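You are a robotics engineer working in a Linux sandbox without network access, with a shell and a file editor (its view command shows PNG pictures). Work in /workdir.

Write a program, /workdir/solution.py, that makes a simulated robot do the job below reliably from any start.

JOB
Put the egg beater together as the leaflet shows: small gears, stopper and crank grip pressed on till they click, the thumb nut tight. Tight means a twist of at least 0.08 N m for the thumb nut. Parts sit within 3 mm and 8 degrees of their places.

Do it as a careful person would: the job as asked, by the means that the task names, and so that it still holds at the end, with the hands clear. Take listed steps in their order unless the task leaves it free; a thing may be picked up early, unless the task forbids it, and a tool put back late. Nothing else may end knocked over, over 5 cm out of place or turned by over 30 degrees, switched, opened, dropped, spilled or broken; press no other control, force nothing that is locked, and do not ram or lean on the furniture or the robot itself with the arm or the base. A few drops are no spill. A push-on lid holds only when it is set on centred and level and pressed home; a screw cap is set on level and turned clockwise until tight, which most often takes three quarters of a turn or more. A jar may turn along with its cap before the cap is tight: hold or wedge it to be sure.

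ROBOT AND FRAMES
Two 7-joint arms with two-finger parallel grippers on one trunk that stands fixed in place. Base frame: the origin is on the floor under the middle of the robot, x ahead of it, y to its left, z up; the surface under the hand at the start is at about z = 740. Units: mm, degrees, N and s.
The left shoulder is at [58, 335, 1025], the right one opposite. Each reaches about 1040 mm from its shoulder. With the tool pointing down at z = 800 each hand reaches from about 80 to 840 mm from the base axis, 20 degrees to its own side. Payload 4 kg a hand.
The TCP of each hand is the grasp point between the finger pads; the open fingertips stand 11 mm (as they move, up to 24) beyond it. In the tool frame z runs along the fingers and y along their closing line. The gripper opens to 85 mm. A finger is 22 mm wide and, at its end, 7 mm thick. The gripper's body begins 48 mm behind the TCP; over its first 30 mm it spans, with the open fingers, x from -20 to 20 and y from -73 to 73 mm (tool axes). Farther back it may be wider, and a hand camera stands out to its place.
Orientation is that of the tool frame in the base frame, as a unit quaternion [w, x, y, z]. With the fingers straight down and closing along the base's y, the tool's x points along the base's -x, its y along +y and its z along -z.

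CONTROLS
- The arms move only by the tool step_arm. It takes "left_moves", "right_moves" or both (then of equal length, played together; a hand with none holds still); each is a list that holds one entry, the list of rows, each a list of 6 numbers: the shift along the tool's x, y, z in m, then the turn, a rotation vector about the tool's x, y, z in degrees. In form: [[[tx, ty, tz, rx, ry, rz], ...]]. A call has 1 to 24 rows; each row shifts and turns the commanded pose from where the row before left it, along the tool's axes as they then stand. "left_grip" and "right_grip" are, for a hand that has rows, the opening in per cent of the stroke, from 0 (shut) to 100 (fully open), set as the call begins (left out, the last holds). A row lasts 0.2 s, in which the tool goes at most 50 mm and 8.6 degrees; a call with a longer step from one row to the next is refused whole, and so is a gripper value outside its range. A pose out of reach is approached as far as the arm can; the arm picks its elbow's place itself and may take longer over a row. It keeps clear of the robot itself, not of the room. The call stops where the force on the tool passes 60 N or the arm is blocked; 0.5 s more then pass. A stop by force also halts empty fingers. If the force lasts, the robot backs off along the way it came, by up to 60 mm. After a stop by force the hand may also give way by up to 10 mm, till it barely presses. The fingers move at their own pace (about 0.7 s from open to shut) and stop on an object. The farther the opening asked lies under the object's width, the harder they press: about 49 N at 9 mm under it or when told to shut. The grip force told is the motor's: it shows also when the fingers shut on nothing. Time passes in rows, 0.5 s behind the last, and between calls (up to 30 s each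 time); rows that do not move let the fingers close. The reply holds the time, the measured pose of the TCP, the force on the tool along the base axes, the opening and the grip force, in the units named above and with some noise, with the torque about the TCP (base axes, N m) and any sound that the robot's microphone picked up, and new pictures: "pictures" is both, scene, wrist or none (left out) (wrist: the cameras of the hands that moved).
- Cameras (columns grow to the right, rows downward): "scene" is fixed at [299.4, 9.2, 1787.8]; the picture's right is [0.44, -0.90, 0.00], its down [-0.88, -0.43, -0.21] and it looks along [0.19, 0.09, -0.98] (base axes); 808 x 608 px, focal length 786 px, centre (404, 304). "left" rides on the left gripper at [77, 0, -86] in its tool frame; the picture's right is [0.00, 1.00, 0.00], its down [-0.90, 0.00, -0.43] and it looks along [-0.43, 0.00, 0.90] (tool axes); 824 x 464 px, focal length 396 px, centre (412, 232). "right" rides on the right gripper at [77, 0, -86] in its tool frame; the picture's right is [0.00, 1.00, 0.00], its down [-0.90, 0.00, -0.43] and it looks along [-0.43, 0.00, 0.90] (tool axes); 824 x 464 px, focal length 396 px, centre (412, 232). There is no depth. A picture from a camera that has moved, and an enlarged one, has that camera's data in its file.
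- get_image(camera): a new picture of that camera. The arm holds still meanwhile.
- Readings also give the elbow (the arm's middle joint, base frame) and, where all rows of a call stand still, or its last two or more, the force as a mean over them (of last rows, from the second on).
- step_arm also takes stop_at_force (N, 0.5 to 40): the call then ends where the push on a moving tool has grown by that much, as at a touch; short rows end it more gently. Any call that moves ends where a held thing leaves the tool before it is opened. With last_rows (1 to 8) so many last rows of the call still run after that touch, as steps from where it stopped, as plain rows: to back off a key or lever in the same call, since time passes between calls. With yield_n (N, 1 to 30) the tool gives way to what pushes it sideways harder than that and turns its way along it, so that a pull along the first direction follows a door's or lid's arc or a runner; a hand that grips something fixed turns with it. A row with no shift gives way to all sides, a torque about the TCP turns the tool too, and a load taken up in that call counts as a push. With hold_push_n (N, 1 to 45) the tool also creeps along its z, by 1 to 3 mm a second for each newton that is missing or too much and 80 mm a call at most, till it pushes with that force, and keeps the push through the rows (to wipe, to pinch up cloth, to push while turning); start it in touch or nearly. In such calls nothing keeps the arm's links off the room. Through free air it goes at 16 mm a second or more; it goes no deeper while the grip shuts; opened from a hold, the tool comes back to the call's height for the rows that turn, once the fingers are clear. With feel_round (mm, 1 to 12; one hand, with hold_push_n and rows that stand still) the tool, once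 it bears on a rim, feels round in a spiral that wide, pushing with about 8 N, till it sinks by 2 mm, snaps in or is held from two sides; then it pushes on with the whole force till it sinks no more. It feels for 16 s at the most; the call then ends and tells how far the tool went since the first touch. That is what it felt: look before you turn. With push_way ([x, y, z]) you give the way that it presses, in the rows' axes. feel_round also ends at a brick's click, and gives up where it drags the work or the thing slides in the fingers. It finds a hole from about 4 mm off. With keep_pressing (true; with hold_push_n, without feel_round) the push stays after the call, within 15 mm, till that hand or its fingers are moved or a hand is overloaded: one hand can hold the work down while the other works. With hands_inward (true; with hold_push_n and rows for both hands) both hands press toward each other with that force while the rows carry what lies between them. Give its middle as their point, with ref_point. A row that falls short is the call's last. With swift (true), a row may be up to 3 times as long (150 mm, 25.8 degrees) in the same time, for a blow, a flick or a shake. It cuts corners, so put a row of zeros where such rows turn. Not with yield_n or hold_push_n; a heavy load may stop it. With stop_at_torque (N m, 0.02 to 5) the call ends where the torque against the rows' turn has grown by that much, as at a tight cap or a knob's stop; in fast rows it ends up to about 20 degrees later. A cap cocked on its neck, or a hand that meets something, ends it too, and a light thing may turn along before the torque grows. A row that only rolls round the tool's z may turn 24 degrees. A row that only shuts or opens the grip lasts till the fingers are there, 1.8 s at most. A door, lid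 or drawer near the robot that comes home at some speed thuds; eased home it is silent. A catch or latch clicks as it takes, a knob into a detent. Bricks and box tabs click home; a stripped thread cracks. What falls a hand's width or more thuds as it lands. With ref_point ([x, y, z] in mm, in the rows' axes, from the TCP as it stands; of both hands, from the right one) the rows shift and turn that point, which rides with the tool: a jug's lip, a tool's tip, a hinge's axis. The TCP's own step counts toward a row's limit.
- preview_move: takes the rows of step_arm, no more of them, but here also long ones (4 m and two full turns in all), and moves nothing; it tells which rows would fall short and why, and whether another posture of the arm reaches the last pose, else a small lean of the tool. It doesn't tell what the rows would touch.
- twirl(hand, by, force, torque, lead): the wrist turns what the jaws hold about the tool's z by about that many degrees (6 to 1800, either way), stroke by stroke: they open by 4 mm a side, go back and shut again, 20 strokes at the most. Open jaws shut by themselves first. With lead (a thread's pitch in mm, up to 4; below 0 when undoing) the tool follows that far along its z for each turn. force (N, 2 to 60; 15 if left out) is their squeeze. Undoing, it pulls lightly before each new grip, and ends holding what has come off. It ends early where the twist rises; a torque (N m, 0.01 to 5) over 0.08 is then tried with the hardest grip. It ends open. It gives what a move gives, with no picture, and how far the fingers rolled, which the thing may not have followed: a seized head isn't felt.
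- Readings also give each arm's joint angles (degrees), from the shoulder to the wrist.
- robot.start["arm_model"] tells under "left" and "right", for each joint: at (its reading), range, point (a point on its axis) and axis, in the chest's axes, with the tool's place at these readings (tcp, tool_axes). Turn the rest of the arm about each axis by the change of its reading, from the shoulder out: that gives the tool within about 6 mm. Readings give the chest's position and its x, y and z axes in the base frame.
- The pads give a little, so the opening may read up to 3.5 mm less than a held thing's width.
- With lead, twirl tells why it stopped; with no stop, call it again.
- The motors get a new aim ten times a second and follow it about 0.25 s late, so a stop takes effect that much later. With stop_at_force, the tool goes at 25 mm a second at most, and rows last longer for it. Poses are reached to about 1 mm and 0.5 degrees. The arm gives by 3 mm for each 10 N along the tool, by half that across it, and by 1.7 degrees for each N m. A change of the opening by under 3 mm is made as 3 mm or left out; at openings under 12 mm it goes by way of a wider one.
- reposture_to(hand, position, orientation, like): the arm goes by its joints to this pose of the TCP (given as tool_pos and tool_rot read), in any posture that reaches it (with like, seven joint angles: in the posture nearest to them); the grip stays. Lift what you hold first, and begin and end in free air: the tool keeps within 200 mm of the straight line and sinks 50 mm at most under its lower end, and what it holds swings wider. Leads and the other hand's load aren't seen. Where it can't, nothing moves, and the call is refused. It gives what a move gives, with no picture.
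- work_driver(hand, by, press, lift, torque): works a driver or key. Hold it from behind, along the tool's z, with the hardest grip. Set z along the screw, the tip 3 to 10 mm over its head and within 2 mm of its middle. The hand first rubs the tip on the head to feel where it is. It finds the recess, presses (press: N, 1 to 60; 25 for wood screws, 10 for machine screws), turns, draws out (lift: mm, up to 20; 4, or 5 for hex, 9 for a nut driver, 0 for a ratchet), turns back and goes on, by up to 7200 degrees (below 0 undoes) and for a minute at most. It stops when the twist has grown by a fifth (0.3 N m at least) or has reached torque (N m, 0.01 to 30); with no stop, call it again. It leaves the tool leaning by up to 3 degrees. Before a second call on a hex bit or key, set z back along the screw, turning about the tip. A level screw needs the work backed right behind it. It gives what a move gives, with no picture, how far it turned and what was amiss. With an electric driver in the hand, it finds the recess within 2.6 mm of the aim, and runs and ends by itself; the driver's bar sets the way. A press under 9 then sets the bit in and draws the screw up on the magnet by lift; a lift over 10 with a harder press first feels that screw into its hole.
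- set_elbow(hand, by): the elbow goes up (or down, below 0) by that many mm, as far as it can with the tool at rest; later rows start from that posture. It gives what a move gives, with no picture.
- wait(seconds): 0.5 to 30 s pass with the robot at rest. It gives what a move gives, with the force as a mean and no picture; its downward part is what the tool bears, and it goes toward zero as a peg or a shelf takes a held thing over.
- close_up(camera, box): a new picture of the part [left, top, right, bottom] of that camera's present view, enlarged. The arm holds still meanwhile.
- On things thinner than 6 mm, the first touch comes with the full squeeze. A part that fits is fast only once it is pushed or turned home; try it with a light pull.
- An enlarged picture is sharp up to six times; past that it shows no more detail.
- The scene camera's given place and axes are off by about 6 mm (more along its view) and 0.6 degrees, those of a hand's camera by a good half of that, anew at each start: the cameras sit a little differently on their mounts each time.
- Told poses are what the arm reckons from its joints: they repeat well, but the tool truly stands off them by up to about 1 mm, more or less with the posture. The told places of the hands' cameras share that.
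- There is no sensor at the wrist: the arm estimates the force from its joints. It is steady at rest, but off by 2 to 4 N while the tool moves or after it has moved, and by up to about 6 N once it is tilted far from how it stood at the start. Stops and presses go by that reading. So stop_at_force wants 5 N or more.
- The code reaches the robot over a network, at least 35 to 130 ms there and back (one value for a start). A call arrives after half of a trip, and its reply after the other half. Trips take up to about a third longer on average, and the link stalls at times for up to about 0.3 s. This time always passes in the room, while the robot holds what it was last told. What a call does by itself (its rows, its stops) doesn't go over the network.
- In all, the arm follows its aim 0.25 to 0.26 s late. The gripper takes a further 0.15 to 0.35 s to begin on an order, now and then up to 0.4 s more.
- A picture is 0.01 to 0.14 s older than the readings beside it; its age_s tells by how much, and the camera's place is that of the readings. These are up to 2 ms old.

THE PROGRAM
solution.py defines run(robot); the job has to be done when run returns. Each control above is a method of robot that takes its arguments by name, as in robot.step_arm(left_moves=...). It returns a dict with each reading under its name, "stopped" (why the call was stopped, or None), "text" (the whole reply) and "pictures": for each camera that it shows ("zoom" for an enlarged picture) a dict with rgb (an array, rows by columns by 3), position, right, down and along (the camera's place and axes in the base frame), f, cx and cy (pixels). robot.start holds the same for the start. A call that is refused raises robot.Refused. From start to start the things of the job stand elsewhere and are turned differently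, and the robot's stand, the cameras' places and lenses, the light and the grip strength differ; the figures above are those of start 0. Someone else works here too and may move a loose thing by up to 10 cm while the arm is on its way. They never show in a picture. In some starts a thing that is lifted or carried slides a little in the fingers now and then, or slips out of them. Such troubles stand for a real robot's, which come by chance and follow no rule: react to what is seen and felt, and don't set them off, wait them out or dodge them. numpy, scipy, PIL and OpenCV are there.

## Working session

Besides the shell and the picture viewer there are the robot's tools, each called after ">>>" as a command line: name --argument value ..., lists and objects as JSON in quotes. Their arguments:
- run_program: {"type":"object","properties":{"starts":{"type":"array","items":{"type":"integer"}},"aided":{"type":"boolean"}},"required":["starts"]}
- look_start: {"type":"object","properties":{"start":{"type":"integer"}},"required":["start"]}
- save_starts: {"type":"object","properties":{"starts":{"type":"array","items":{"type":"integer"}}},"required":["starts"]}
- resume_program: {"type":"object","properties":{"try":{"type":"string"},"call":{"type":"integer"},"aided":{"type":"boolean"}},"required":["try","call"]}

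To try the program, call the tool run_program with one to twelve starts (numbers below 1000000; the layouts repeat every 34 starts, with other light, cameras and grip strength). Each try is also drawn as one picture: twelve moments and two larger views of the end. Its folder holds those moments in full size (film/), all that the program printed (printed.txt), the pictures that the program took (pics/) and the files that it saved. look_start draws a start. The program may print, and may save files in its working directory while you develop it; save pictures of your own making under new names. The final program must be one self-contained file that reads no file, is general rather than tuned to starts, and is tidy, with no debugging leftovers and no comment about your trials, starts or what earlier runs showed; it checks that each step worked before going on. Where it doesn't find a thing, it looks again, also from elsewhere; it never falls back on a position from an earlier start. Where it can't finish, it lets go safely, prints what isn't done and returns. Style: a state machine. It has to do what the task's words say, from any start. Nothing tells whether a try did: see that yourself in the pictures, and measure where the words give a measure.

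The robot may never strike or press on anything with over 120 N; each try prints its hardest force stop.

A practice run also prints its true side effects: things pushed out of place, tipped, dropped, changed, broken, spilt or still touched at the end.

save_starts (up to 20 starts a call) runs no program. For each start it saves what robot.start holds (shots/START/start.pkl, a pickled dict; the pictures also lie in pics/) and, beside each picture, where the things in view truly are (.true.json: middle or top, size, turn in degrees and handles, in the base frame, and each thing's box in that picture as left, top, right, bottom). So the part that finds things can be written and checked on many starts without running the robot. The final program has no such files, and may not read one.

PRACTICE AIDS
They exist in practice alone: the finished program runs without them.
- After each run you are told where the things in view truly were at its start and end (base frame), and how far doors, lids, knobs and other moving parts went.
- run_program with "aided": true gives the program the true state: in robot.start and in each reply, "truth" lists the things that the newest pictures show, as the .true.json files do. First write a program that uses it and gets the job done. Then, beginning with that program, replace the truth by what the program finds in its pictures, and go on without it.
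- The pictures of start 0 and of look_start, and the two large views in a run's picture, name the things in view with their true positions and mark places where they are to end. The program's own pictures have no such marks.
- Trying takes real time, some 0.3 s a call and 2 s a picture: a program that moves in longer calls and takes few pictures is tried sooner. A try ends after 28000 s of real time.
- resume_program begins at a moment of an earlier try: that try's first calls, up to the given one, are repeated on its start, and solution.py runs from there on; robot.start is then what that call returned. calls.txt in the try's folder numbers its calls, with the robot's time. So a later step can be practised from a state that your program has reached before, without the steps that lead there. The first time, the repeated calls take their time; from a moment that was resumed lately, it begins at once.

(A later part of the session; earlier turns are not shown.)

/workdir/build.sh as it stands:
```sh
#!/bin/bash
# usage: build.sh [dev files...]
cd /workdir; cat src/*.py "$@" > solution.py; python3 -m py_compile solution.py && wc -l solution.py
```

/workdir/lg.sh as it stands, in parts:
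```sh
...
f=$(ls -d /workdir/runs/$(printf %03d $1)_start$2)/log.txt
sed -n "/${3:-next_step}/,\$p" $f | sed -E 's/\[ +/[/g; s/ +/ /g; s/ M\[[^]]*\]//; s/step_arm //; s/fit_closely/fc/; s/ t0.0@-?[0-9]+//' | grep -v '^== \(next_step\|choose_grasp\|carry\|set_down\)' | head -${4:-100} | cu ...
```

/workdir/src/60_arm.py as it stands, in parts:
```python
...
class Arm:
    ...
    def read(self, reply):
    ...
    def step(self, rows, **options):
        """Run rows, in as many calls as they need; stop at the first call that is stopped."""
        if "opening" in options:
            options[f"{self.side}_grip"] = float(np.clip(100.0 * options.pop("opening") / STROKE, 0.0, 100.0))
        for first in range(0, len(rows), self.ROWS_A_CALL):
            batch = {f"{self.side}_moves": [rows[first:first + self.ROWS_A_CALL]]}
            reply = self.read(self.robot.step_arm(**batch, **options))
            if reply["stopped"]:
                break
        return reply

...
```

```bash
cd /workdir && cat src/90_assembly.py dev/log.py
```

```text
# ---------------------------------------------------------------------------
# The state machine
# ---------------------------------------------------------------------------

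class Assembly:
    """Each state is a method that returns the next one; trouble in any of them leads to recover."""

    HOVER = 9.0
    MOST_SETBACKS = 6
    PROBES = np.vstack([np.zeros(3), ring(1.0, 0.0, 6), np.zeros(3), ring(2.0, 0.0, 12)])
    PRESS_FORCES = (25.0, 45.0)
    TURN = 120
    STEADYING_FORCE = 10.0

    def __init__(self, robot):
        self.robot = robot
        self.world = World()
        self.arms = [Arm(robot, side, self.world) for side in ("left", "right")]
        self.arms[0].partner, self.arms[1].partner = self.arms[::-1]
        self.lookout = Lookout(self.world, self.arms)
        self.work = Work(self.world, self.lookout)
        self.step = self.work.steps[1]
        self.calibrated = self.relaying = self.on_the_work = False
        self.plan = self.goal = self.trouble = None
        self.twins, self.probes, self.doubts = [], [], []

    def run(self):
        self.go_on(self.survey)

    def go_on(self, state):
        while state is not None:
            try:
                state = state()
            except (Trouble, self.robot.Refused) as trouble:
                self.trouble = trouble
                state = self.recover

    @property
    def part(self):
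        return self.step.part

    @property
    def arm(self):
        return self.plan.arm

    # Getting to know the table

    def survey(self):
        self.lookout.survey()
        return self.calibrate

    def calibrate(self):
        for arm in self.arms[::-1]:
            self.lookout.calibrate(arm)
        self.calibrated = True
        return self.take_stock

    def look_afresh(self):
        self.work.find()
        self.lookout.look_afresh()
        return self.take_stock

    def take_stock(self):
        self.lookout.take_stock()
        self.work.steps[0].part = self.world.the(TUB)
        return self.next_step

    # Fetching a part

    def next_step(self):
        self.step, self.on_the_work = next((step for step in self.work.steps if not step.done), None), False
        if self.step is None:
            return self.look_it_over
        seat = self.work.seat(self.step)
        loose = [thing for thing in self.world.all(self.step.kind) if not thing.built_in]
        if not loose:
            raise Trouble(f"no loose {self.step.kind.name} is to be seen")
        self.step.part, *self.twins = sorted(loose, key=lambda thing: thing.pose.distance(seat))
        return self.locate

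    def locate(self):
        if not (self.lookout.inspect(self.part, 8.0) or self.lookout.inspect(self.part, 35.0)):
            raise Trouble(f"the {self.part.kind.name} is not where it was")
        return self.judge if self.work.has_caught(self.step) else self.choose_grasp

    def choose_grasp(self):
        step, planner = self.step, Planner(self.part, self.arms, self.step.grasps_tried)
        self.part.pose, self.on_the_work = planner.pose, False
        seat, rise = self.work.seat(step), step.entry + self.HOVER
        direct, relay = planner.to(seat, step.period, rise), None
        if direct is None or (direct.cost > 7.0 and not self.relaying):
            relay = planner.by_way_of_mat(seat, step.period, rise, np.inf if direct is None else direct.cost - 1.0)
        if direct is None and relay is None:
            if not self.twins:
                raise Trouble(f"the {step.kind.name} cannot be taken as it lies")
            step.part = self.twins.pop(0)
            return self.locate
        self.plan, self.relaying = relay or direct, relay is not None
        return self.sight_tub if step.kind is DECK and not self.relaying else self.pick

    def sight_tub(self):
        """Measure the tub with the arm that will bring the deck, which then hides it."""
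        arm, tub = self.arm, self.work.base
        arm.travel((self.plan.goal @ self.plan.tool).raised(50.0), opening=STROKE)
        pose, merit = fit_closely(tub.shape, tub.pose, [arm.look()], 5.0, LEVEL)
        if merit > PLAIN:
            tub.pose = pose
        elif self.world.shelf(self.part.pose.p) is None:
            raise Trouble("the tub is not where it was")
        return self.pick

    def pick(self):
        arm, plan, part = self.arm, self.plan, self.part
        hold, tool = plan.grasp.hold, part.pose @ plan.tool
        self.step.grasps_tried.append((arm, tool))
        arm.travel(backed(tool, STAND_OFF), [tool, tool.shifted(plan.way_out * STAND_OFF)], hold.width + PLAY)
        view, screens = arm.look(part.middle, part.shape.radius + 6.0), self.world.screens(part.middle, (part,))
        pose, merit = fit_closely(part.shape, part.pose, [view], 3.0, across(view, part.pose), screens, 4)
        if merit < 0.4:
            raise Trouble(f"the {part.kind.name} is not where it was")
        part.pose, tool = pose, pose @ plan.tool

        arm.go([backed(tool, 22.0)], 12.0)
        for _ in range(2):
            if arm.tool.distance(tool) > 1.2:
                arm.touch(tool, 3.0, 9.0)
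        if arm.tool.distance(tool) > 2.5:
            raise Trouble(f"the fingers met something on their way to the {part.kind.name}")
        arm.set_gap(0.0)
        if not hold.fills(arm.gap):
            raise Trouble(f"the fingers missed the {part.kind.name}")

        held = arm.tool.inverse() @ part.pose
        arm.load = Thing(part.kind, held.shifted((0.0, -held.p[1], 0.0)))
        self.world.things.remove(part)
        arm.go([arm.tool.shifted(plan.way_out * STAND_OFF)], 10.0)
        self.probes = list(self.PROBES)
        return self.lay_down if self.relaying else self.carry

    # Handling the held part

    def require_hold(self):
        if not self.plan.grasp.hold.fills(self.arm.gap):
            raise Trouble(f"the {self.part.kind.name} has slipped out of the fingers")

    def measure_load(self):
        """See how the part sits in the fingers, in which it may slide and swivel; the picture, if it shows there."""
        arm, part = self.arm, self.part
        self.require_hold()
        part.pose = arm.tool @ arm.load.pose
        freedom = np.column_stack([FREE[:, :3], (0, 0, 0, *arm.tool.R[:, 1]), (0, 0, 0, *part.pose.axis)])
        view = arm.look(part.middle - UP * 8.0, part.shape.radius + 14.0)
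        pose, merit = fit_closely(part.shape, part.pose, [view], 2.0, freedom)
        if merit < 0.7:
            pose, merit = max((pose, merit), fit_closely(part.shape, part.pose, [view], 8.0, freedom, tries=25),
                              key=lambda result: result[1])
        if merit < 0.4:
            return None
        part.pose, arm.load.pose = pose, arm.tool.inverse() @ pose
        return view

    def height(self):
        """How far the held part is above its goal."""
        return float((self.arm.tool @ self.arm.load.pose).p[2] - self.goal.p[2])

    def lower(self, tool, height, stride):
        """Lower the held part, pushing on past light touches, till it is nearly down at a height."""
        for force in (8.0, 8.0, 12.0):
            touched = self.arm.touch(tool, stride, force)
            self.require_hold()
            if not touched or self.height() < height + 1.3:
                return

    def let_go(self):
        arm = self.arm
        self.part.pose, arm.load = arm.tool @ arm.load.pose, None
        self.world.things.append(self.part)
        arm.set_gap(self.plan.grasp.hold.width + PLAY)
        arm.withdraw()

    def lay_down(self):
        """Lay the part on the mat, to take it anew."""
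        arm, self.goal = self.arm, self.plan.goal
        tool = self.goal @ arm.load.pose.inverse()
        arm.travel(tool.raised(25.0), [tool])
        self.measure_load()
        self.lower((self.goal @ arm.load.pose.inverse()).raised(-15.0), 0.0, 2.0)
        self.let_go()
        return self.locate

    # Putting the part in its place

    def carry(self):
        arm = self.arm
        tool = self.work.seat(self.step, self.plan.goal) @ arm.load.pose.inverse()
        arm.travel(tool.raised(self.step.entry + self.HOVER), [tool])
        return self.align

    def align(self):
        """Measure the part and its seat with one camera from one place, so that the arm's errors drop out."""
        arm, step, work = self.arm, self.step, self.work
        near = self.measure_load()
        if near is None:
            raise Trouble(f"the {step.kind.name} does not show in the fingers")
        wide = near if step.kind is DECK else arm.look()
        if not work.track([wide], held=self.part):
            self.count_setback()
            work.find()
            return self.carry
        host = step.host.part
        if host is not work.base:
            pose, merit = fit_closely(host.shape, host.pose, [near if host.kind is WHISK else wide], 2.5, LEVEL,
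                                      work.screens(host, self.part), 4)
            if merit > LIKELY:
                host.pose = pose
        self.goal = work.seat(step, self.part.pose)
        tool = self.goal @ arm.load.pose.inverse()
        if self.world.clearance([tool.raised(step.catch / 2)], self.plan.grasp.skin)[0] < 0.0:
            raise Trouble(f"the {step.kind.name} has slid too far in the fingers")
        arm.settle(tool.raised(step.entry + 3.0))
        return self.set_down

    def set_down(self):
        """Lower the part; where it bears on the rim, lift it and try a little to the side."""
        arm, step = self.arm, self.step
        arm.heard_click, over = False, step.mouth + 2.5
        probes, self.probes = self.probes[:7], self.probes[7:]
        for probe in probes:
            tool = self.goal.shifted(probe * (1.3 + step.play)) @ arm.load.pose.inverse()
            if self.height() > over + 2.0:
                self.lower(tool.raised(over), over, 3.0)
            if self.height() > over + 2.0:
                break
            arm.settle(tool.raised(over))
            self.lower(tool.raised(step.rest - 4.5), step.rest, 1.2)
            if self.height() < step.catch:
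                self.let_go()
                step.fastened, self.on_the_work = arm.heard_click and step.fastening == "press", True
                return self.check
            arm.go([tool.raised(over)], 4.0)
        if not self.probes:
            raise Trouble(f"the {step.kind.name} does not go into its place")
        return self.carry

    def check(self):
        """See where the part has come to lie; look closely if it doesn't seem right."""
        step, part, work = self.step, self.part, self.work
        views = self.lookout.views_round(part)
        if not work.track(views, part):
            work.find(part)
            views = self.lookout.views_round(part)
        pose, merit = fit_closely(part.shape, part.pose, views, 3.0, FREE, work.screens(part))
        if merit > PLAIN:
            part.pose = pose
        seems_right = work.has_caught(step) if step.fastening and not step.fastened else work.is_home(step)
        if not (merit > PLAIN and seems_right) and not self.lookout.inspect(part, 20.0):
            self.on_the_work = False
            raise Trouble(f"the {part.kind.name} is not to be seen in its place")
        return self.judge

    def judge(self):
        """Decide from where the part lies what it needs next."""
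        step, work = self.step, self.work
        clicked = step.fastened and step.fastening == "press"
        if clicked or (work.is_home(step) and (step.fastened or not step.fastening)):
            work.build_in(step)
            return self.next_step
        if not (step.fastening and work.has_caught(step)):
            self.count_setback()
            return self.choose_grasp
        self.on_the_work = True
        step.fastenings_tried += 1
        if step.fastenings_tried <= 3:
            return self.press if step.fastening == "press" else self.tighten
        self.doubts.append(step.name)
        work.build_in(step)
        return self.next_step

    @staticmethod
    def reach_first(options, way):
        """Bring the first arm that can to the start of its way; way gives the poses and the opening for an option."""
        for arm, tool in options[:40:5]:
            with contextlib.suppress(OutOfReach):
                (start, *onward), opening = way(tool)
                arm.travel(start, onward, opening)
                return arm, tool
        raise OutOfReach("no arm reaches the part on the work")

    def press(self):
        """Press the part home with shut fingertips, harder and harder, till it clicks."""
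        arm, tool = self.reach_first(plan_presses(self.arms, self.part), lambda pose: ([pose.raised(25.0), pose], 0.0))
        arm.heard_click = False
        arm.go([tool.raised(6.0)], 6.0)
        arm.touch(tool.raised(-2.0), 1.5, 6.0)
        for force in self.PRESS_FORCES:
            if not arm.heard_click:
                arm.bear_down([STILL] * 12, force)
        if not arm.heard_click and self.step.fastenings_tried > 1:
            arm.follow([arm.tool.raised(-3.0)], 0.5)
        arm.follow([arm.tool.raised(45.0)], 10.0)
        self.step.fastened = arm.heard_click
        return self.check

    def tighten(self):
        """Turn the nut down in strokes, bearing on it so that the tub doesn't turn along, till it takes a twist."""
        nut, step, opening = self.part, self.step, NUT.holds[0].width + PLAY

        def tool_at(grip, turned):
            return Pose((*self.work.seat(step).p[:2], nut.pose.p[2])).spun(-turned) @ grip

        arm, grip = self.reach_first(plan_strokes(self.arms, nut, self.TURN), lambda grip: (
            [tool_at(grip, 0).raised(30.0)] + [tool_at(grip, self.TURN * k / 2) for k in range(3)], opening))

        def stroke(start, by, pace, **options):
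            """Take the nut, turn it, and tell how far that went and what twist it then bore."""
            poses = [tool_at(grip, start + by * share) for share in np.linspace(0, 1, 1 + math.ceil(by / pace))]
            arm.settle(poses[0])
            arm.set_gap(0.0)
            if not NUT.holds[0].fills(arm.gap):
                raise Trouble("the fingers missed the thumb nut")
            arm.bear_down([row_between(a, b) for a, b in zip(poses, poses[1:])] + [STILL] * 3,
                          self.STEADYING_FORCE, **options)
            went, twist = poses[0].angle(arm.tool), arm.twist
            nut.pose = nut.pose.raised(-min(THREAD_PITCH * went / 360, max(self.work.offset(step)[1], 0.0)))
            arm.set_gap(opening)
            arm.go([tool_at(grip, start + went * share) for share in np.linspace(1, 0, 2 + int(went / 8))])
            return went, twist

        idle_twists = []
        for count in range(round((max(self.work.offset(step)[1], 0.0) / THREAD_PITCH + 2.5) * 360 / self.TURN)):
            if count % 4 == 0:
                self.work.track([arm.look()], nut)
            went, twist = stroke(0, self.TURN, 8.0, stop_at_torque=0.3)
            if went > self.TURN - 4.0:
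                idle_twists.append(twist)
            elif self.work.offset(step)[1] < 2.0:
                least = 0.22 + float(np.median(idle_twists[:8] or [0.0]))
                step.fastened = all(stroke(0, 12, 1.0)[1] > least for _ in range(2))
                if step.fastened:
                    break
        arm.withdraw()
        return self.check

    # Ending, well or badly

    def count_setback(self):
        self.step.setbacks += 1
        if self.step.setbacks > self.MOST_SETBACKS:
            raise Trouble("too many tries have failed")

    def free_hands(self):
        """Lay down what is still held, and take open fingers away from everything."""
        for arm in self.arms:
            if arm.load is not None and self.plan.grasp.hold.fills(arm.gap):
                with contextlib.suppress(Trouble, self.robot.Refused):
                    self.plan.goal = plan_laying_down(arm, self.plan.grasp)
                    self.lay_down()
            if arm.load is not None and self.plan.grasp.hold.fills(arm.gap):
                arm.touch(arm.tool.raised(TABLE - arm.tool.p[2]), 4.0, 8.0)
            arm.load = None
            if arm.tool.p[2] < MAT + 200.0:
                arm.set_gap(min(arm.gap + PLAY, STROKE))
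                arm.withdraw()

    def recover(self):
        step = self.step or self.work.steps[-1]
        step.setbacks += 1
        if step.setbacks > self.MOST_SETBACKS + 2:
            return self.finish
        self.free_hands()
        self.relaying = False
        if step.setbacks > self.MOST_SETBACKS or self.step is None:
            return self.finish
        if not self.calibrated:
            return self.survey
        return self.check if self.on_the_work else self.look_afresh

    def look_it_over(self):
        """Make sure that later steps have left the earlier ones as they were."""
        work = self.work
        views = self.lookout.views_round(work.base, distance=110.0)
        if not work.track(views):
            self.doubts.append(work.steps[1].name)
        for step in work.steps[2:]:
            part = step.part
            part.pose, _ = fit(part.shape, part.pose, views, 2.0, LEVEL, work.screens(part))
            hits = np.concatenate([Matches(view, part.shape, part.pose, 2.4, work.screens(part)).hits(0.8)
                                   for view in views])
            if not work.is_home(step) or (len(hits) > 40 and hits.mean() < LIKELY):
                self.doubts.append(step.name)
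        return self.finish

    def finish(self):
        for arm in self.arms:
            with contextlib.suppress(Trouble, self.robot.Refused):
                arm.go_home()
        left = [step.name for step in self.work.steps if not step.done]
        if left:
            print(f"Not done: {'; '.join(left)}. The last trouble: {self.trouble}.")
        if self.doubts:
            print(f"Could not make sure of: {'; '.join(dict.fromkeys(self.doubts))}.")
        if not left and not self.doubts:
            print("The egg beater is put together.")


def run(robot):
    Assembly(robot).run()


# ---- dev: logging
import pickle, time, builtins, io, sys, os, traceback
LOG=open('log.txt','w') if 'OFFLINE' not in globals() else sys.stdout; T0=time.time(); CALLS=[0]; TRUTH={}; NV=[0]; STOP_AFTER=None
np.set_printoptions(precision=2,suppress=True,linewidth=220)
def log(*a): builtins.print(*a,file=LOG,flush=True)
def pack(v): return dict(jpg=cv2.imencode('.png',v.rgb)[1],told=(v.told.p,v.told.R),f=v.f,centre=v.centre,tool=(v.tool.p,v.tool.R),gap=v.gap,side=getattr(v,'side',None),mount=(v.lens.mount.p,v.lens.mount.R),cast=v.lens.cast)
def ps(p): return f"{p.p} t{p.tilt:.1f}@{bearing(p.axis):.0f} y{p.yaw:.1f}"
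KINDS={k.name:k for k in (MAT_KIND,LEAFLET,STAND,TUB,DECK,WHISK,GEAR,STOPPER,WHEEL,COLLAR,NUT,GRIP,PLATE)}
SHAPES={id(k.shape):k for k in KINDS.values()}
class Spy:
    def __init__(s,r): s._r=r; s.start=r.start; s.Refused=r.Refused
    def __getattr__(s,n):
        f=getattr(s._r,n)
        def call(**k):
            CALLS[0]+=1
            try: r=f(**k)
            except s.Refused as e: log(f'   #{CALLS[0]} {n} REFUSED {e}'); raise
            if 'truth' in r and r.get('pictures'): TRUTH['now']=r['truth']
            opts={a:b for a,b in k.items() if not a.endswith('_moves') and a not in('position','orientation','like','push_way','hand','ref_point')}
            if n not in('preview_move','get_image','close_up'):
                side=k.get('hand') or ('left' if 'left_moves' in k else 'right')
                extra=[l for l in r['text'].split('\n') if l.strip() and not l.startswith(('left_','right_','time','chest','truth')) and 'joints allow' not in l]
                if (opts and list(opts.values())!=[100.0] and n!='reposture_to') or r['stopped'] or extra:
                    log(f"   #{CALLS[0]} {n} {side[0]} { {a[:9]:(round(b,1) if isinstance(b,float) else b) for a,b in opts.items()} } -> {np.array(r[side+'_tool_pos'])} F{np.array(r[side+'_contact_force'])} M{np.array(r[side+'_moment'])} gap {r[side+'_finger_gap']} g{r[side+'_grasp_force']}",'STOP '+r['stopped'].split(': ')[-1][:70] if r['stopped'] and 'as was asked' not in r['stopped'] else 'TOUCH' if r['stopped'] else '',' / '.join(l for l in extra if not l.startswith('stopped in row'))[:200])
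            elif n=='preview_move' and 'fall short' in r['text']: log(f'   #{CALLS[0]} preview short')
            return r
        return call
class Saver(pickle.Pickler):
    def persistent_id(s,o):
        if isinstance(o,Kind): return ('kind',o.name)
        if isinstance(o,Spy): return ('robot',)
        if isinstance(o,BaseException): return ('class','Trouble')
        if isinstance(o,Grasp): return ('grasp',)+next((k.name,i) for k in KINDS.values() if k.holds and o.hold in k.holds for i,g in enumerate(grasps(k)) if g is o)
        if isinstance(o,View): return ('view',o.n,o.lens)
        if isinstance(o,type) and globals().get(o.__name__) is o and o.__name__ not in('Rotation',): return ('class',o.__name__)
class Loader(pickle.Unpickler):
    def persistent_load(s,i):
        if i[0]=='kind': return KINDS[i[1]]
        if i[0]=='robot': return s.robot
        if i[0]=='grasp': return grasps(KINDS[i[1]])[i[2]]
        if i[0]=='class': return globals()[i[1]]
        if i[0]=='view': return load_view(s.folder,i[1],i[2])
def load_view(folder,n,lens=None):
    path=f'{folder}/v{n:03d}.pkl'
    while not os.path.exists(path): folder=open(folder+'/parent.txt').read(); path=f'{folder}/v{n:03d}.pkl'
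    d=pickle.load(open(path,'rb')); R=d['told'][1]
    if lens is None: lens=Lens(); lens.mount=Pose(*d['mount']); lens.cast=d['cast']
    v=View(dict(rgb=cv2.imdecode(d['jpg'],1),right=R[:,0],down=R[:,1],along=R[:,2],position=d['told'][0],f=d['f'],cx=d['centre'][0]+.5,cy=d['centre'][1]+.5),lens,Pose(*d['tool']),d['gap']); v.n=n; v.side=d['side']; v.truth=d.get('truth'); return v
def load_state(folder,call,robot):
    l=Loader(open(f'{folder}/s{call:04d}.pkl','rb')); l.robot=robot; l.folder=folder
    return l.load()
_look=Arm.look
def look(self,*a,**k):
    v=_look(self,*a,**k); NV[0]+=1; v.n=NV[0]; v.side=self.side
    pickle.dump(dict(pack(v),truth=TRUTH.get('now')),open(f'v{v.n:03d}.pkl','wb')); return v
Arm.look=look
QUIET=[1 if 'OFFLINE' in globals() else 0]
def spy_on(name,text):
    f=globals()[name]
    def g(*a,**k):
        QUIET[0]+=1
        try: r=f(*a,**k)
        finally: QUIET[0]-=1
        if not QUIET[0]: log('   '+name,text(r,*a,**k))
        return r
    globals()[name]=g
def vs(views): return 'v'+','.join(str(v.n) for v in views[:4])
for _n in('fit','fit_closely'): spy_on(_n,lambda r,shape,pose,views,reach,freedom=FREE,*a,**k: f"{SHAPES[id(shape)].name} {vs(views)} f{freedom.shape[1]} {ps(r[0])} d{r[0].p-pose.p} a{r[0].angle(pose):.1f} ok {r[1]:.2f}")
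spy_on('recognise',lambda r,kind,near,spread,views,*a,**k: f"{kind.name} {vs(views)} {r[1]:.2f} {r[0] and ps(r[0].pose)}")
spy_on('find_large',lambda r,kind,*a,**k: f"{kind.name} {r[1]:.2f} {ps(r[0].pose)}")
spy_on('find_parts',lambda r,kind,*a,**k: f"{kind.name} {[(ps(t.pose),round(m,2)) for t,m in r]}")
spy_on('calibrate',lambda r,shape,pose,views: f"{ps(r[0])} {r[1]:.2f} mount {views[0].lens.mount.p} {np.degrees(Rotation.from_matrix(views[0].lens.mount.R).as_rotvec())}")
def _state(name):
    f=getattr(Assembly,name)
    def g(self,*a):
        extra=''
        if name=='pick': p=self.plan; extra=f"{p.arm.side} cost {p.cost:.1f} lean {p.grasp.lean} w{p.grasp.hold.width} relay {self.relaying} way {p.way_out} tool-tilt {angle_between((self.part.pose@p.tool).axis,-UP):.0f}"
        if name=='recover': extra='TROUBLE '+str(self.trouble)[:200]+' at '+' '.join(f'{f.name}:{f.lineno}' for f in traceback.extract_tb(self.trouble.__traceback__)[1:] if f.name!='g')
        if name=='judge': extra=f'offset {np.array(self.work.offset(self.step))} tilt {self.part.pose.tilt:.1f} fastened {self.step.fastened}'
        log(f"== {name} @{CALLS[0]} t{time.time()-T0:.0f}",self.step.name if self.step else '',extra,*a)
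        if not os.path.exists(f's{CALLS[0]:04d}.pkl'): Saver(open(f's{CALLS[0]:04d}.pkl','wb')).dump((name,NV[0],self))
        if STOP_AFTER and name=='next_step' and any(s.done and STOP_AFTER in s.name for s in self.work.steps): return None
        return f(self,*a)
    setattr(Assembly,name,g)
for _n in 'survey calibrate look_afresh take_stock next_step locate choose_grasp sight_tub pick lay_down carry align set_down press tighten check judge finish recover look_it_over'.split():
    if hasattr(Assembly,_n): _state(_n)
_height=Assembly.height
def height(self):
    h=_height(self); log(f'   height {h:.2f}'); return h
Assembly.height=height
def run(robot):
    try: Assembly(Spy(robot)).run()
    except Exception: log(traceback.format_exc()); builtins.print(traceback.format_exc()[-300:])
    log('real',time.time()-T0)
```

```bash
cd /workdir && cat > dev/names.py <<'X'
import symtable,builtins,ast,glob,re
src=''.join(open(f).read() for f in sorted(glob.glob('/workdir/src/*.py')))
top=symtable.symtable(src,'s','exec'); defined={s.get_name() for s in top.get_symbols() if s.is_assigned() or s.is_imported() or s.is_namespace()}
def walk(t):
    for s in t.get_symbols():
        if s.is_global() and s.is_referenced() and s.get_name() not in defined and not hasattr(builtins,s.get_name()): print('undefined',s.get_name(),t.get_name())
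    for c in t.get_children(): walk(c)
walk(top)
tree=ast.parse(src)
names={n.name for n in ast.walk(tree) if isinstance(n,(ast.FunctionDef,ast.ClassDef))}|defined|{n.attr for n in ast.walk(tree) if isinstance(n,ast.Attribute) and isinstance(n.ctx,ast.Store)}|{t.id for c in ast.walk(tree) if isinstance(c,ast.ClassDef) for a in c.body if isinstance(a,ast.Assign) for t in a.targets if isinstance(t,ast.Name)}
print('unused',[n for n in names if len(re.findall(r'\b'+n+r'\b',src))<2])
print('long',[i+1 for i,l in enumerate(src.split('\n')) if len(l)>120])
X
python3 dev/names.py; ./build.sh dev/log.py
```

```text
unused ['__matmul__', 'yaw']
long []
2415 solution.py
```

>>> run_program --starts '[8,3]' --aided true

```text
start 8: the program ran to its end; ended at 1410 s after 870 calls; force stops 0; side effects: none; picture: runs/022_start8/film.png
truly, at the start (base frame, mm): beater tub middle [606.0, 165.0, 788.0], turned 164.0 degrees; gear deck middle [601.0, 375.0, 774.0], turned 8.0 degrees; whisk head middle [428.0, -55.0, 767.0], turned 43.0 degrees; whisk head middle [465.0, -179.0, 767.0], turned 66.0 degrees; crank wheel middle [392.0, 311.0, 764.0], turned -18.0 degrees; steel collar middle [473.0, 167.0, 751.0], turned -115.0 degrees; small gear middle [352.0, -228.0, 754.0], turned -36.0 degrees; small gear middle [624.0, 35.0, 754.0], turned -126.0 degrees; thumb nut middle [665.0, -16.0, 756.0], turned -85.0 degrees; crank grip middle [575.0, -69.0, 758.0], turned 175.0 degrees; filler stopper middle [541.0, -128.0, 757.0], turned 81.0 degrees; egg beater board middle [509.0, 48.0, 744.0], turned -90.0 degrees; whisk stand middle [609.0, -187.0, 782.0], turned -90.0 degrees
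truly, at the end (base frame, mm): beater tub middle [610.0, 162.0, 788.0], turned 164.0 degrees; gear deck middle [611.0, 161.0, 848.0], turned 163.0 degrees; whisk head middle [568.0, 174.0, 810.0], turned 155.0 degrees; whisk head middle [653.0, 149.0, 810.0], turned -179.0 degrees; crank wheel middle [593.0, 167.0, 854.0], turned 163.0 degrees; steel collar middle [611.0, 161.0, 860.0], turned -173.0 degrees; small gear middle [653.0, 149.0, 843.0], turned 119.0 degrees; small gear middle [568.0, 174.0, 843.0], turned -33.0 degrees; thumb nut middle [611.0, 161.0, 873.0], turned -123.0 degrees; crank grip middle [556.0, 178.0, 875.0], turned 112.0 degrees; filler stopper middle [556.0, 219.0, 837.0], turned -131.0 degrees; red napkin middle [556.0, -522.0, 756.0], its own corners [[517.0, -550.0, 741.0], [461.0, -485.0, 741.0], [537.0, -426.0, 750.0], [666.0, -612.0, 741.0]], 27% lying open; egg bread half middle [380.0, -715.0, 748.0], turned -86.0 degrees; egg bread half middle [468.0, -715.0, 748.0], turned -93.0 degrees; egg carrier middle [575.0, 625.0, 770.0], turned -90.0 degrees; egg bread half middle [556.0, -715.0, 748.0], turned -88.0 degrees
Not done: crank grip pressed on. The last trouble: the deck is not to be seen level on the tub.

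start 3: the program ran to its end; ended at 1264 s after 791 calls; force stops 0; side effects: none; picture: runs/022_start3/film.png
truly, at the start (base frame, mm): beater tub middle [540.0, -92.0, 788.0], turned -90.0 degrees; gear deck middle [615.0, 192.0, 774.0], turned -81.0 degrees; whisk head middle [475.0, -259.0, 767.0], turned 80.0 degrees; whisk head middle [354.0, -224.0, 767.0], turned -174.0 degrees; crank wheel middle [469.0, 234.0, 764.0], turned 16.0 degrees; steel collar middle [372.0, 82.0, 751.0], turned 147.0 degrees; small gear middle [636.0, -53.0, 754.0], turned -49.0 degrees; small gear middle [494.0, -387.0, 754.0], turned 97.0 degrees; thumb nut middle [351.0, -145.0, 756.0], turned 98.0 degrees; crank grip middle [508.0, 36.0, 758.0], turned 74.0 degrees; filler stopper middle [636.0, -118.0, 757.0], turned -156.0 degrees; whisk stand middle [608.0, -328.0, 782.0], turned -90.0 degrees; egg beater board middle [510.0, -92.0, 744.0], turned -90.0 degrees; red napkin middle [556.0, -572.0, 756.0], its own corners [[517.0, -600.0, 741.0], [461.0, -535.0, 741.0], [537.0, -476.0, 750.0], [666.0, -662.0, 741.0]], 27% lying open; egg beater leaflet middle [811.0, -31.0, 873.0], turned -90.0 degrees
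truly, at the end (base frame, mm): beater tub middle [547.0, -91.0, 788.0], turned -96.0 degrees; gear deck middle [547.0, -91.0, 848.0], turned -97.0 degrees; whisk head middle [542.0, -135.0, 810.0], turned -175.0 degrees; whisk head middle [551.0, -48.0, 810.0], turned 21.0 degrees; crank wheel middle [545.0, -109.0, 854.0], turned -97.0 degrees; steel collar middle [547.0, -91.0, 860.0], turned 136.0 degrees; small gear middle [542.0, -135.0, 843.0], turned 67.0 degrees; small gear middle [551.0, -48.0, 843.0], turned 9.0 degrees; thumb nut middle [547.0, -91.0, 873.0], turned 145.0 degrees; crank grip middle [509.0, 36.0, 758.0], turned 74.0 degrees; filler stopper middle [499.0, -155.0, 837.0], turned 31.0 degrees; red napkin middle [556.0, -572.0, 756.0], its own corners [[517.0, -600.0, 741.0], [461.0, -535.0, 741.0], [537.0, -476.0, 750.0], [666.0, -662.0, 741.0]], 27% lying open; egg carrier middle [575.0, 575.0, 770.0], turned -90.0 degrees; egg bread half middle [380.0, -765.0, 748.0], turned -86.0 degrees; egg bread half middle [468.0, -765.0, 748.0], turned -93.0 degrees; whisk stand middle [609.0, -328.0, 782.0], turned -90.0 degrees
Not done: crank grip pressed on. The last trouble: the deck is not to be seen level on the tub.
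```

```bash
cd /workdir; grep -n "TROUBLE\|== judge" runs/022_start8/log.txt | cut -c1-220; echo; grep -n "TROUBLE\|== judge" runs/022_start3/log.txt | cut -c1-220; tail -2 runs/022_start8/log.txt
```

```text
49:== judge @113 t260 deck on the tub offset [0.46 0.43] tilt 0.1 fastened False
78:== judge @156 t328 first whisk in its hole offset [ 0.29 -0.08] tilt 0.5 fastened False
90:== recover @172 t356 second whisk in its hole TROUBLE the right arm was stopped in row 5 (right hand): the held thing left the tool; the commanded pose is now the measured one at pick:2048 go:1085
131:== judge @250 t582 second whisk in its hole offset [ 0.91 -0.45] tilt 1.2 fastened False
159:== judge @284 t642 first small gear pressed on offset [0.   1.74] tilt 0.9 fastened False
168:== judge @297 t681 first small gear pressed on offset [0.56 1.1 ] tilt 0.2 fastened True
199:== judge @339 t764 second small gear pressed on offset [0.62 1.33] tilt 0.8 fastened False
208:== judge @352 t804 second small gear pressed on offset [ 1.   -0.39] tilt 0.5 fastened True
233:== judge @389 t865 stopper pressed in offset [0.74 1.89] tilt 2.6 fastened False
242:== judge @402 t903 stopper pressed in offset [0.54 0.59] tilt 2.5 fastened True
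268:== judge @436 t968 crank wheel on the post offset [0.77 0.96] tilt 0.2 fastened False
295:== judge @473 t1026 collar on the post offset [0.09 0.65] tilt 1.8 fastened False
318:== judge @510 t1081 thumb nut tight offset [0.57 8.1 ] tilt 0.4 fastened False
395:== judge @682 t1504 thumb nut tight offset [0.44 0.91] tilt 0.7 fastened True
422:== recover @727 t1569 crank grip pressed on TROUBLE the crank grip is not to be seen in its place at check:2170
439:== recover @819 t1709 crank grip pressed on TROUBLE no loose crank grip is to be seen at next_step:1989
443:== recover @829 t1722 crank grip pressed on TROUBLE the deck is not to be seen level on the tub at look_afresh:1971 find:1910
449:== recover @837 t1733 crank grip pressed on TROUBLE the deck is not to be seen level on the tub at look_afresh:1971 find:1910
455:== recover @847 t1749 crank grip pressed on TROUBLE the deck is not to be seen level on the tub at look_afresh:1971 find:1910
461:== recover @857 t1764 crank grip pressed on TROUBLE the deck is not to be seen level on the tub at look_afresh:1971 find:1910
467:== recover @867 t1778 crank grip pressed on TROUBLE the deck is not to be seen level on the tub at look_afresh:1971 find:1910

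51:== judge @132 t293 deck on the tub offset [1.11 0.21] tilt 0.1 fastened False
79:== judge @168 t360 first whisk in its hole offset [ 0.57 -0.4 ] tilt 1.2 fastened False
104:== judge @208 t444 second whisk in its hole offset [ 0.26 -0.79] tilt 0.5 fastened False
129:== judge @240 t500 first small gear pressed on offset [1.08 1.27] tilt 0.3 fastened False
137:== judge @252 t531 first small gear pressed on offset [ 1.04 -0.03] tilt 0.2 fastened True
168:== judge @289 t594 second small gear pressed on offset [1.19 0.98] tilt 0.5 fastened False
177:== judge @302 t636 second small gear pressed on offset [ 1.36 -0.11] tilt 0.1 fastened True
203:== judge @338 t694 stopper pressed in offset [0.51 0.77] tilt 3.1 fastened False
211:== judge @350 t720 stopper pressed in offset [ 0.91 -0.2 ] tilt 4.4 fastened True
237:== judge @390 t803 crank wheel on the post offset [0.75 0.77] tilt 0.2 fastened False
263:== judge @430 t868 collar on the post offset [0.37 0.26] tilt 1.9 fastened False
286:== judge @462 t915 thumb nut tight offset [0.09 7.65] tilt 0.7 fastened False
360:== judge @627 t1355 thumb nut tight offset [ 0.33 -0.11] tilt 0.2 fastened True
366:== recover @637 t1367 crank grip pressed on TROUBLE the crank grip cannot be taken as it lies at choose_grasp:2007
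380:== recover @683 t1432 crank grip pressed on TROUBLE the crank grip cannot be taken as it lies at choose_grasp:2007
393:== recover @723 t1490 crank grip pressed on TROUBLE the crank grip cannot be taken as it lies at choose_grasp:2007
407:== recover @765 t1552 crank grip pressed on TROUBLE the crank grip cannot be taken as it lies at choose_grasp:2007
412:== recover @776 t1568 crank grip pressed on TROUBLE the deck is not to be seen level on the tub at look_afresh:1971 find:1910
416:== recover @782 t1576 crank grip pressed on TROUBLE the deck is not to be seen level on the tub at look_afresh:1971 find:1910
421:== recover @788 t1583 crank grip pressed on TROUBLE the deck is not to be seen level on the tub at look_afresh:1971 find:1910
== finish @867 t1778 crank grip pressed on 
real 1782.4537794589996
```

View /workdir/runs/022_start8/film.png

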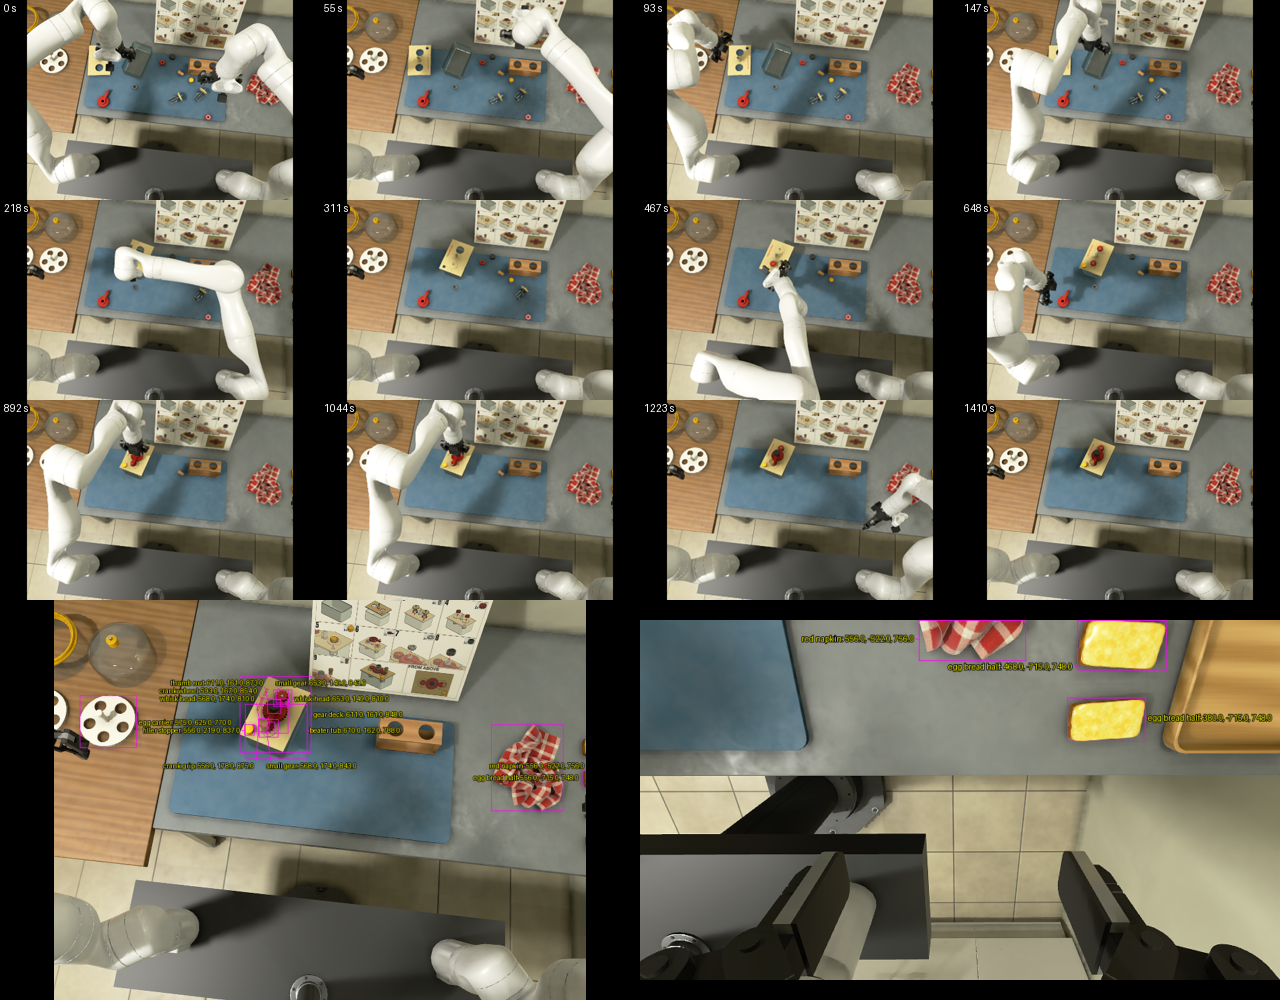

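```bash
cd /workdir && sed -n '80,105p;318,335p;378,450p' runs/022_start8/log.txt | sed -E 's/\[ +/[/g; s/ +/ /g; s/step_arm //; s/fit_closely/fc/; s/ t0.0@-?[0-9]+//' | cut -c1-230
```

```text
== locate @156 t328 second whisk in its hole 
 recognise whisk v37,38 0.84 [483.02 -192.61 771.71] t79.7@-35 y41.6
== choose_grasp @164 t340 second whisk in its hole 
== pick @164 t340 second whisk in its hole right cost 3.5 lean -50 w8 relay False way [0. 0. 1.] tool-tilt 30
 #166 r {'right_gri': 21.2} -> [520.7 -224.5 826.1] F[2. -0.4 -0.4] M[0.1 0.23 0.01] gap 18.1 g0.1 
 fc whisk v39 f3 [483.37 -192.26 771.71] t79.7@-35 y41.6 d[0.35 0.35 0. ] a0.0 ok 0.84
 #169 r {'stop_at_f': 9.0} -> [504. -209.3 787.9] F[2.5 0.1 0.5] M[0.2 0.21 0.01] gap 18.1 g0.0 
 #170 r {'stop_at_f': 9.0} -> [505. -208.1 786.6] F[1.9 -0.3 -1.3] M[0.24 0.17 0.05] gap 18.1 g0.0 
 #171 r {'right_gri': 0.0} -> [505.2 -208.3 786.9] F[2.1 -0.6 -1.1] M[0.2 0.11 0.01] gap 8.1 g41.0 
 #172 r {} -> [505.3 -208.4 832.4] F[1.5 -0.4 -0.3] M[0.16 0.19 -0.32] gap 0.0 g30.8 STOP the held thing left the tool; the commanded pose is now the measured o 
== recover @172 t356 second whisk in its hole TROUBLE the right arm was stopped in row 5 (right hand): the held thing left the tool; the commanded pose is now the measured one at pick:2048 go:1085
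 #173 r {'right_gri': 11.8} -> [505.5 -208.2 832.5] F[1.3 -0.4 0.1] M[0.14 0.19 -0.36] gap 10.0 g0.0 
== look_afresh @174 t358 second whisk in its hole 
 #175 preview short
 find_large deck plate 1.00 [605.41 165.33 832.94] y164.7
 fc deck v40,41 f4 [605.45 165.37 833.72] y164.7 d[0.05 0.04 0.72] a0.0 ok 0.88
== take_stock @204 t394 second whisk in its hole 
 find_large mat 0.90 [508.27 47.65 740. ] y-0.2
 find_large leaflet 0.91 [743.89 -115.62 740. ] y-0.3
 find_large whisk stand 0.96 [607.49 -187.5 748. ] y89.7
 find_parts crank wheel [('[373.38 316.53 747.07] y-18.2', 0.85)]
 find_parts whisk [('[492.96 -199.32 772.95] t79.2@-36 y43.2', 0.85)]
 find_parts small gear [('[348.4 -239.68 735.81] y24.3', 0.84), ('[622.95 33.99 747.28] t4.6@24 y24.2', 0.74)]
 find_parts stopper [('[539.76 -128.58 747.95] y4.5', 0.85)]
 find_parts crank grip [('[566.48 -84.9 757.45] t85.4@64 y-23.7', 0.87)]
 find_parts thumb nut [('[664.19 -16.72 748.61] y0.1', 0.85)]
== judge @510 t1081 thumb nut tight offset [0.57 8.1 ] tilt 0.4 fastened False
== tighten @510 t1081 thumb nut tight 
 #512 l {'left_grip': 47.1} -> [608. 164.3 929.8] F[-0.3 -0.6 3.1] M[0.17 -0.02 0.1 ] gap 40.0 g0.0 
 fc deck v105 f4 [608.12 163.89 833.19] y164.7 d[-0.15 -0.26 0.19] a0.1 ok 1.00
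 #517 l {'left_grip': 0.0} -> [608.5 164. 900. ] F[0. 0.3 2. ] M[0.22 0.02 0. ] gap 30.0 g40.5 
 #518 l {'hold_push': 10.0, 'stop_at_t': 0.3} -> [608.2 163.8 899.5] F[-1.6 0.8 11. ] M[0.23 0.05 -0.05] gap 30.0 g40.6 
 #519 l {'left_grip': 47.1} -> [608.1 163.8 899.5] F[0.1 -0.9 1.8] M[0.2 -0.09 -0.05] gap 39.7 g0.1 
 #524 l {'left_grip': 0.0} -> [608.2 163.7 899.3] F[-2. 0.8 2.5] M[0.31 -0.36 -0.03] gap 29.7 g40.8 
 #525 l {'hold_push': 10.0, 'stop_at_t': 0.3} -> [608.6 163.7 898.8] F[-4.1 2.3 9.2] M[-0.04 -0.28 0.03] gap 29.7 g41.3 
 #526 l {'left_grip': 47.1} -> [608.6 163.7 898.7] F[-2.2 0.1 0.9] M[-0.07 -0.28 -0.01] gap 40.8 g0.1 
 #531 l {'left_grip': 0.0} -> [608.3 164.2 898.5] F[-1.5 -0.2 1.2] M[0.09 -0.12 0.07] gap 29.7 g40.2 
 #532 l {'hold_push': 10.0, 'stop_at_t': 0.3} -> [608.7 164.4 897.9] F[-2.7 1.4 10.6] M[0.06 -0.11 -0.11] gap 29.7 g40.7 
 #533 l {'left_grip': 47.1} -> [608.7 164.4 897.9] F[-2. 0.5 1.9] M[0.03 -0.13 -0.13] gap 40.5 g0.1 
 #538 l {'left_grip': 0.0} -> [608.2 163.8 898.5] F[0.1 0. 0.9] M[0.11 0. 0.03] gap 30.0 g40.7 
 #539 l {'hold_push': 10.0, 'stop_at_t': 0.3} -> [609.3 164.2 898.1] F[-0.2 2.3 9.6] M[0.03 -0.19 0.05] gap 30.0 g40.9 
 #540 l {'left_grip': 47.1} -> [609.3 164.2 898.2] F[-0.5 0.3 1.2] M[0.03 -0.15 0.05] gap 39.7 g0.0 
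 fc deck v106 f4 [608.88 163.28 832.4 ] y164.4 d[0.77 -0.61 -0.6 ] a0.3 ok 1.00
 #547 l {'left_grip': 0.0} -> [608.6 163.3 897.7] F[-0.7 -0.3 2.1] M[0.16 -0.06 0. ] gap 29.7 g41.1 
 #647 l {'hold_push': 10.0, 'stop_at_t': 0.3} -> [610.5 161.8 892. ] F[-1.5 1.7 2.6] M[0.16 -0.21 -0.01] gap 29.7 g40.8 STOP the torque grew by the amount asked; the commanded pose is now the mea 
 #648 l {'left_grip': 47.1} -> [610.4 161.4 892.1] F[-1.4 0.2 2.3] M[0.15 -0.22 -0.05] gap 40.5 g0.0 
 #653 l {'left_grip': 0.0} -> [610. 161.7 892.4] F[-1.5 0.7 1.4] M[-0.02 -0.27 -0.12] gap 29.7 g41.1 
 #654 l {'hold_push': 10.0} -> [610.5 161.7 891.8] F[-2.8 1. 10.6] M[0.14 -0.21 0.09] gap 29.7 g40.4 
 #655 l {'left_grip': 47.1} -> [610.4 161.6 891.8] F[-1.6 -0.6 0.5] M[0.11 -0.25 -0.15] gap 40.5 g0.1 
 #661 l {'left_grip': 0.0} -> [610.6 162.2 892.3] F[-2.6 -0.9 1.2] M[0.18 -0.36 -0.11] gap 30.0 g40.7 
 #662 l {'hold_push': 10.0, 'stop_at_t': 0.3} -> [611. 162.2 892.1] F[-2. 0.8 0.7] M[-0.13 -0.32 -0.07] gap 29.7 g41.5 STOP the torque grew by the amount asked; the commanded pose is now the mea 
 #663 l {'left_grip': 47.1} -> [611. 162.3 892.1] F[-2.2 1.1 0.6] M[-0.12 -0.3 -0.01] gap 40.5 g0.1 
 #665 l {'left_grip': 0.0} -> [610.4 161.7 892.2] F[-1.8 -1.1 1.1] M[0.31 -0.29 -0.04] gap 29.7 g41.0 
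 #666 l {'hold_push': 10.0} -> [611.2 161.5 891.6] F[-3.7 0. 9.9] M[0.13 -0.3 0.29] gap 29.7 g40.7 
 #667 l {'left_grip': 47.1} -> [611.1 161.5 891.6] F[-2.6 -1.4 1.2] M[0.15 -0.28 0.05] gap 40.5 g0.0 
 #672 l {'left_grip': 0.0} -> [610.1 161.6 892.3] F[-1.6 -1. 1.2] M[0.21 -0.25 0.01] gap 30.0 g40.7 
 #673 l {'hold_push': 10.0} -> [610.7 161.5 891.7] F[-2.7 1.3 10.2] M[-0.08 -0.29 0.21] gap 29.7 g41.0 
 #674 l {'left_grip': 47.1} -> [610.7 161.6 891.7] F[-1.6 0.3 2. ] M[-0.05 -0.31 -0.04] gap 40.5 g0.0 
== check @676 t1497 thumb nut tight 
 fc deck v110,111 f4 [611.2 161.25 833.2 ] y163.5 d[1.09 -0.39 0.2 ] a0.9 ok 1.00
 fc thumb nut v110,111 f6 [611.57 161.01 866.07] t0.7@129 y-35.4 d[-0.2 -0.31 0.43] a3.7 ok 0.77
== judge @682 t1504 thumb nut tight offset [0.44 0.91] tilt 0.7 fastened True
== next_step @682 t1504 thumb nut tight 
== locate @682 t1504 crank grip pressed on 
 recognise crank grip v112,113 0.93 [566.86 -85.42 756.9 ] t85.8@64 y-24.9
== choose_grasp @691 t1515 crank grip pressed on 
== pick @691 t1517 crank grip pressed on left cost 4.8 lean -50 w23 relay False way [0. 0. 1.] tool-tilt 36
 #695 l {'left_grip': 38.8} -> [599.9 -24.8 813.4] F[-3.7 -0.9 2.2] M[0.52 -0.54 0.23] gap 33.2 g0.0 
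 fc crank grip v114 f3 [568.28 -85.29 757. ] t85.8@64 y-24.9 d[1.42 0.13 -0.03] a0.0 ok 0.99
 #698 l {'stop_at_f': 9.0} -> [588.8 -47.4 775.3] F[-1.8 -0.3 2.5] M[0.61 -0.27 0.05] gap 33.2 g0.0 
 #699 l {'left_grip': 0.0} -> [589.8 -47.4 775.4] F[-1.1 -0.7 2. ] M[0.45 -0.12 -0.01] gap 22.7 g40.7 
== carry @700 t1529 crank grip pressed on 
 #701 preview short
== align @704 t1538 crank grip pressed on 
 fc crank grip v115 f5 [557.95 176.52 878.7 ] t1.7@-177 y-156.8 d[1.68 -2.03 0.73] a20.3 ok 0.87
 fc deck v116 f4 [608.24 162.79 834.34] y163.4 d[-2.96 1.54 1.34] a0.1 ok 0.68
 fc crank wheel v116 f3 [611.42 160.02 838.33] y163.5 d[2.42 -2.67 0. ] a0.1 ok 0.82
== set_down @709 t1543 crank grip pressed on 
 height 17.71
 height 17.71
 #713 l {'stop_at_f': 8.0} -> [547.8 191.8 900.9] F[-1.6 -1.2 3.4] M[0.54 0.05 0.36] gap 22.7 g40.8 TOUCH 
 height 0.48
 height 0.48
 #714 l {'left_grip': 38.8} -> [548.1 191.8 900. ] F[-1.3 -1.2 1.6] M[0.47 -0.05 0.31] gap 32.7 g0.1 
== check @715 t1555 crank grip pressed on 
 fc deck v117,118 f4 [610.88 160.78 832.79] y163.4 d[2.64 -2.01 -0.21] a0.0 ok 0.98
 fc crank grip v117,118 f6 [556.29 177.25 857.86] t0.3@163 y-155.6 d[-1.7 3.18 2.82] a1.3 ok 0.90
 recognise crank grip v119,120 0.31 [579.39 185.73 864.76] t148.0@-142 y-114.1
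== recover @727 t1569 crank grip pressed on TROUBLE the crank grip is not to be seen in its place at check:2170
== look_afresh @727 t1569 crank grip pressed on 
 #731 preview short
 find_large deck plate 1.00 [611.3 161.07 832.79] y163.5
 fc deck v121,122 f4 [612.09 158.85 828.95] y163.5 d[0.79 -2.22 -4.05] a0.0 ok 0.83
 fc deck v121,122 f3 [612.2 160.64 833. ] y163.7 d[0.9 -0.43 0. ] a0.2 ok 0.69
== take_stock @756 t1601 crank grip pressed on 
 find_large mat 0.97 [509.41 47.49 740. ] y-0.3
 find_large leaflet 0.96 [744.52 -117.97 740. ] y-0.5
 find_large whisk stand 0.99 [607.78 -188.39 748. ] y89.7
 find_parts crank grip [('[289.46 -276.4 742.35] t74.1@-89 y2.5', 0.49)]
 recognise crank grip v129,130 0.21 [264.7 -288.57 747.3 ] t85.0@-1 y26.5
 find_parts crank grip [('[302.28 250.85 751.89] t71.7@179 y10.0', 0.47)]
 recognise crank grip v137,138 0.34 [289.08 243.66 747.31] t89.6@98 y7.8
 find_parts crank grip [('[210.68 -292.03 756.44] t105.4@91 y-0.1', 0.44)]
 recognise crank grip v145,146 0.31 [227.1 -288.96 743.82] t69.7@-180 y9.6
== next_step @819 t1709 crank grip pressed on 
== recover @819 t1709 crank grip pressed on TROUBLE no loose crank grip is to be seen at next_step:1989
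== look_afresh @821 t1712 crank grip pressed on 
 find_large deck plate 0.56 [613.93 157.43 833. ] y163.5
 fc deck v147,148 f4 [614.05 157.8 833.23] y164.9 d[0.12 0.38 0.23] a1.1 ok 0.23
== recover @829 t1722 crank grip pressed on TROUBLE the deck is not to be seen level on the tub at look_afresh:1971 find:1910
== look_afresh @829 t1722 crank grip pressed on 
 #833 preview short
 find_large deck plate 0.46 [624.87 159.08 833. ] y164.6
 fc deck v149,150 f4 [609.44 156.66 826.75] y163.5 d[-4.49 -0.77 -6.25] a0.4 ok 0.27
 fc deck v149,150 f3 [615.27 160.96 833. ] y163.7 d[1.34 3.53 0. ] a0.1 ok 0.23
== recover @837 t1733 crank grip pressed on TROUBLE the deck is not to be seen level on the tub at look_afresh:1971 find:1910
== look_afresh @837 t1733 crank grip pressed on 
```

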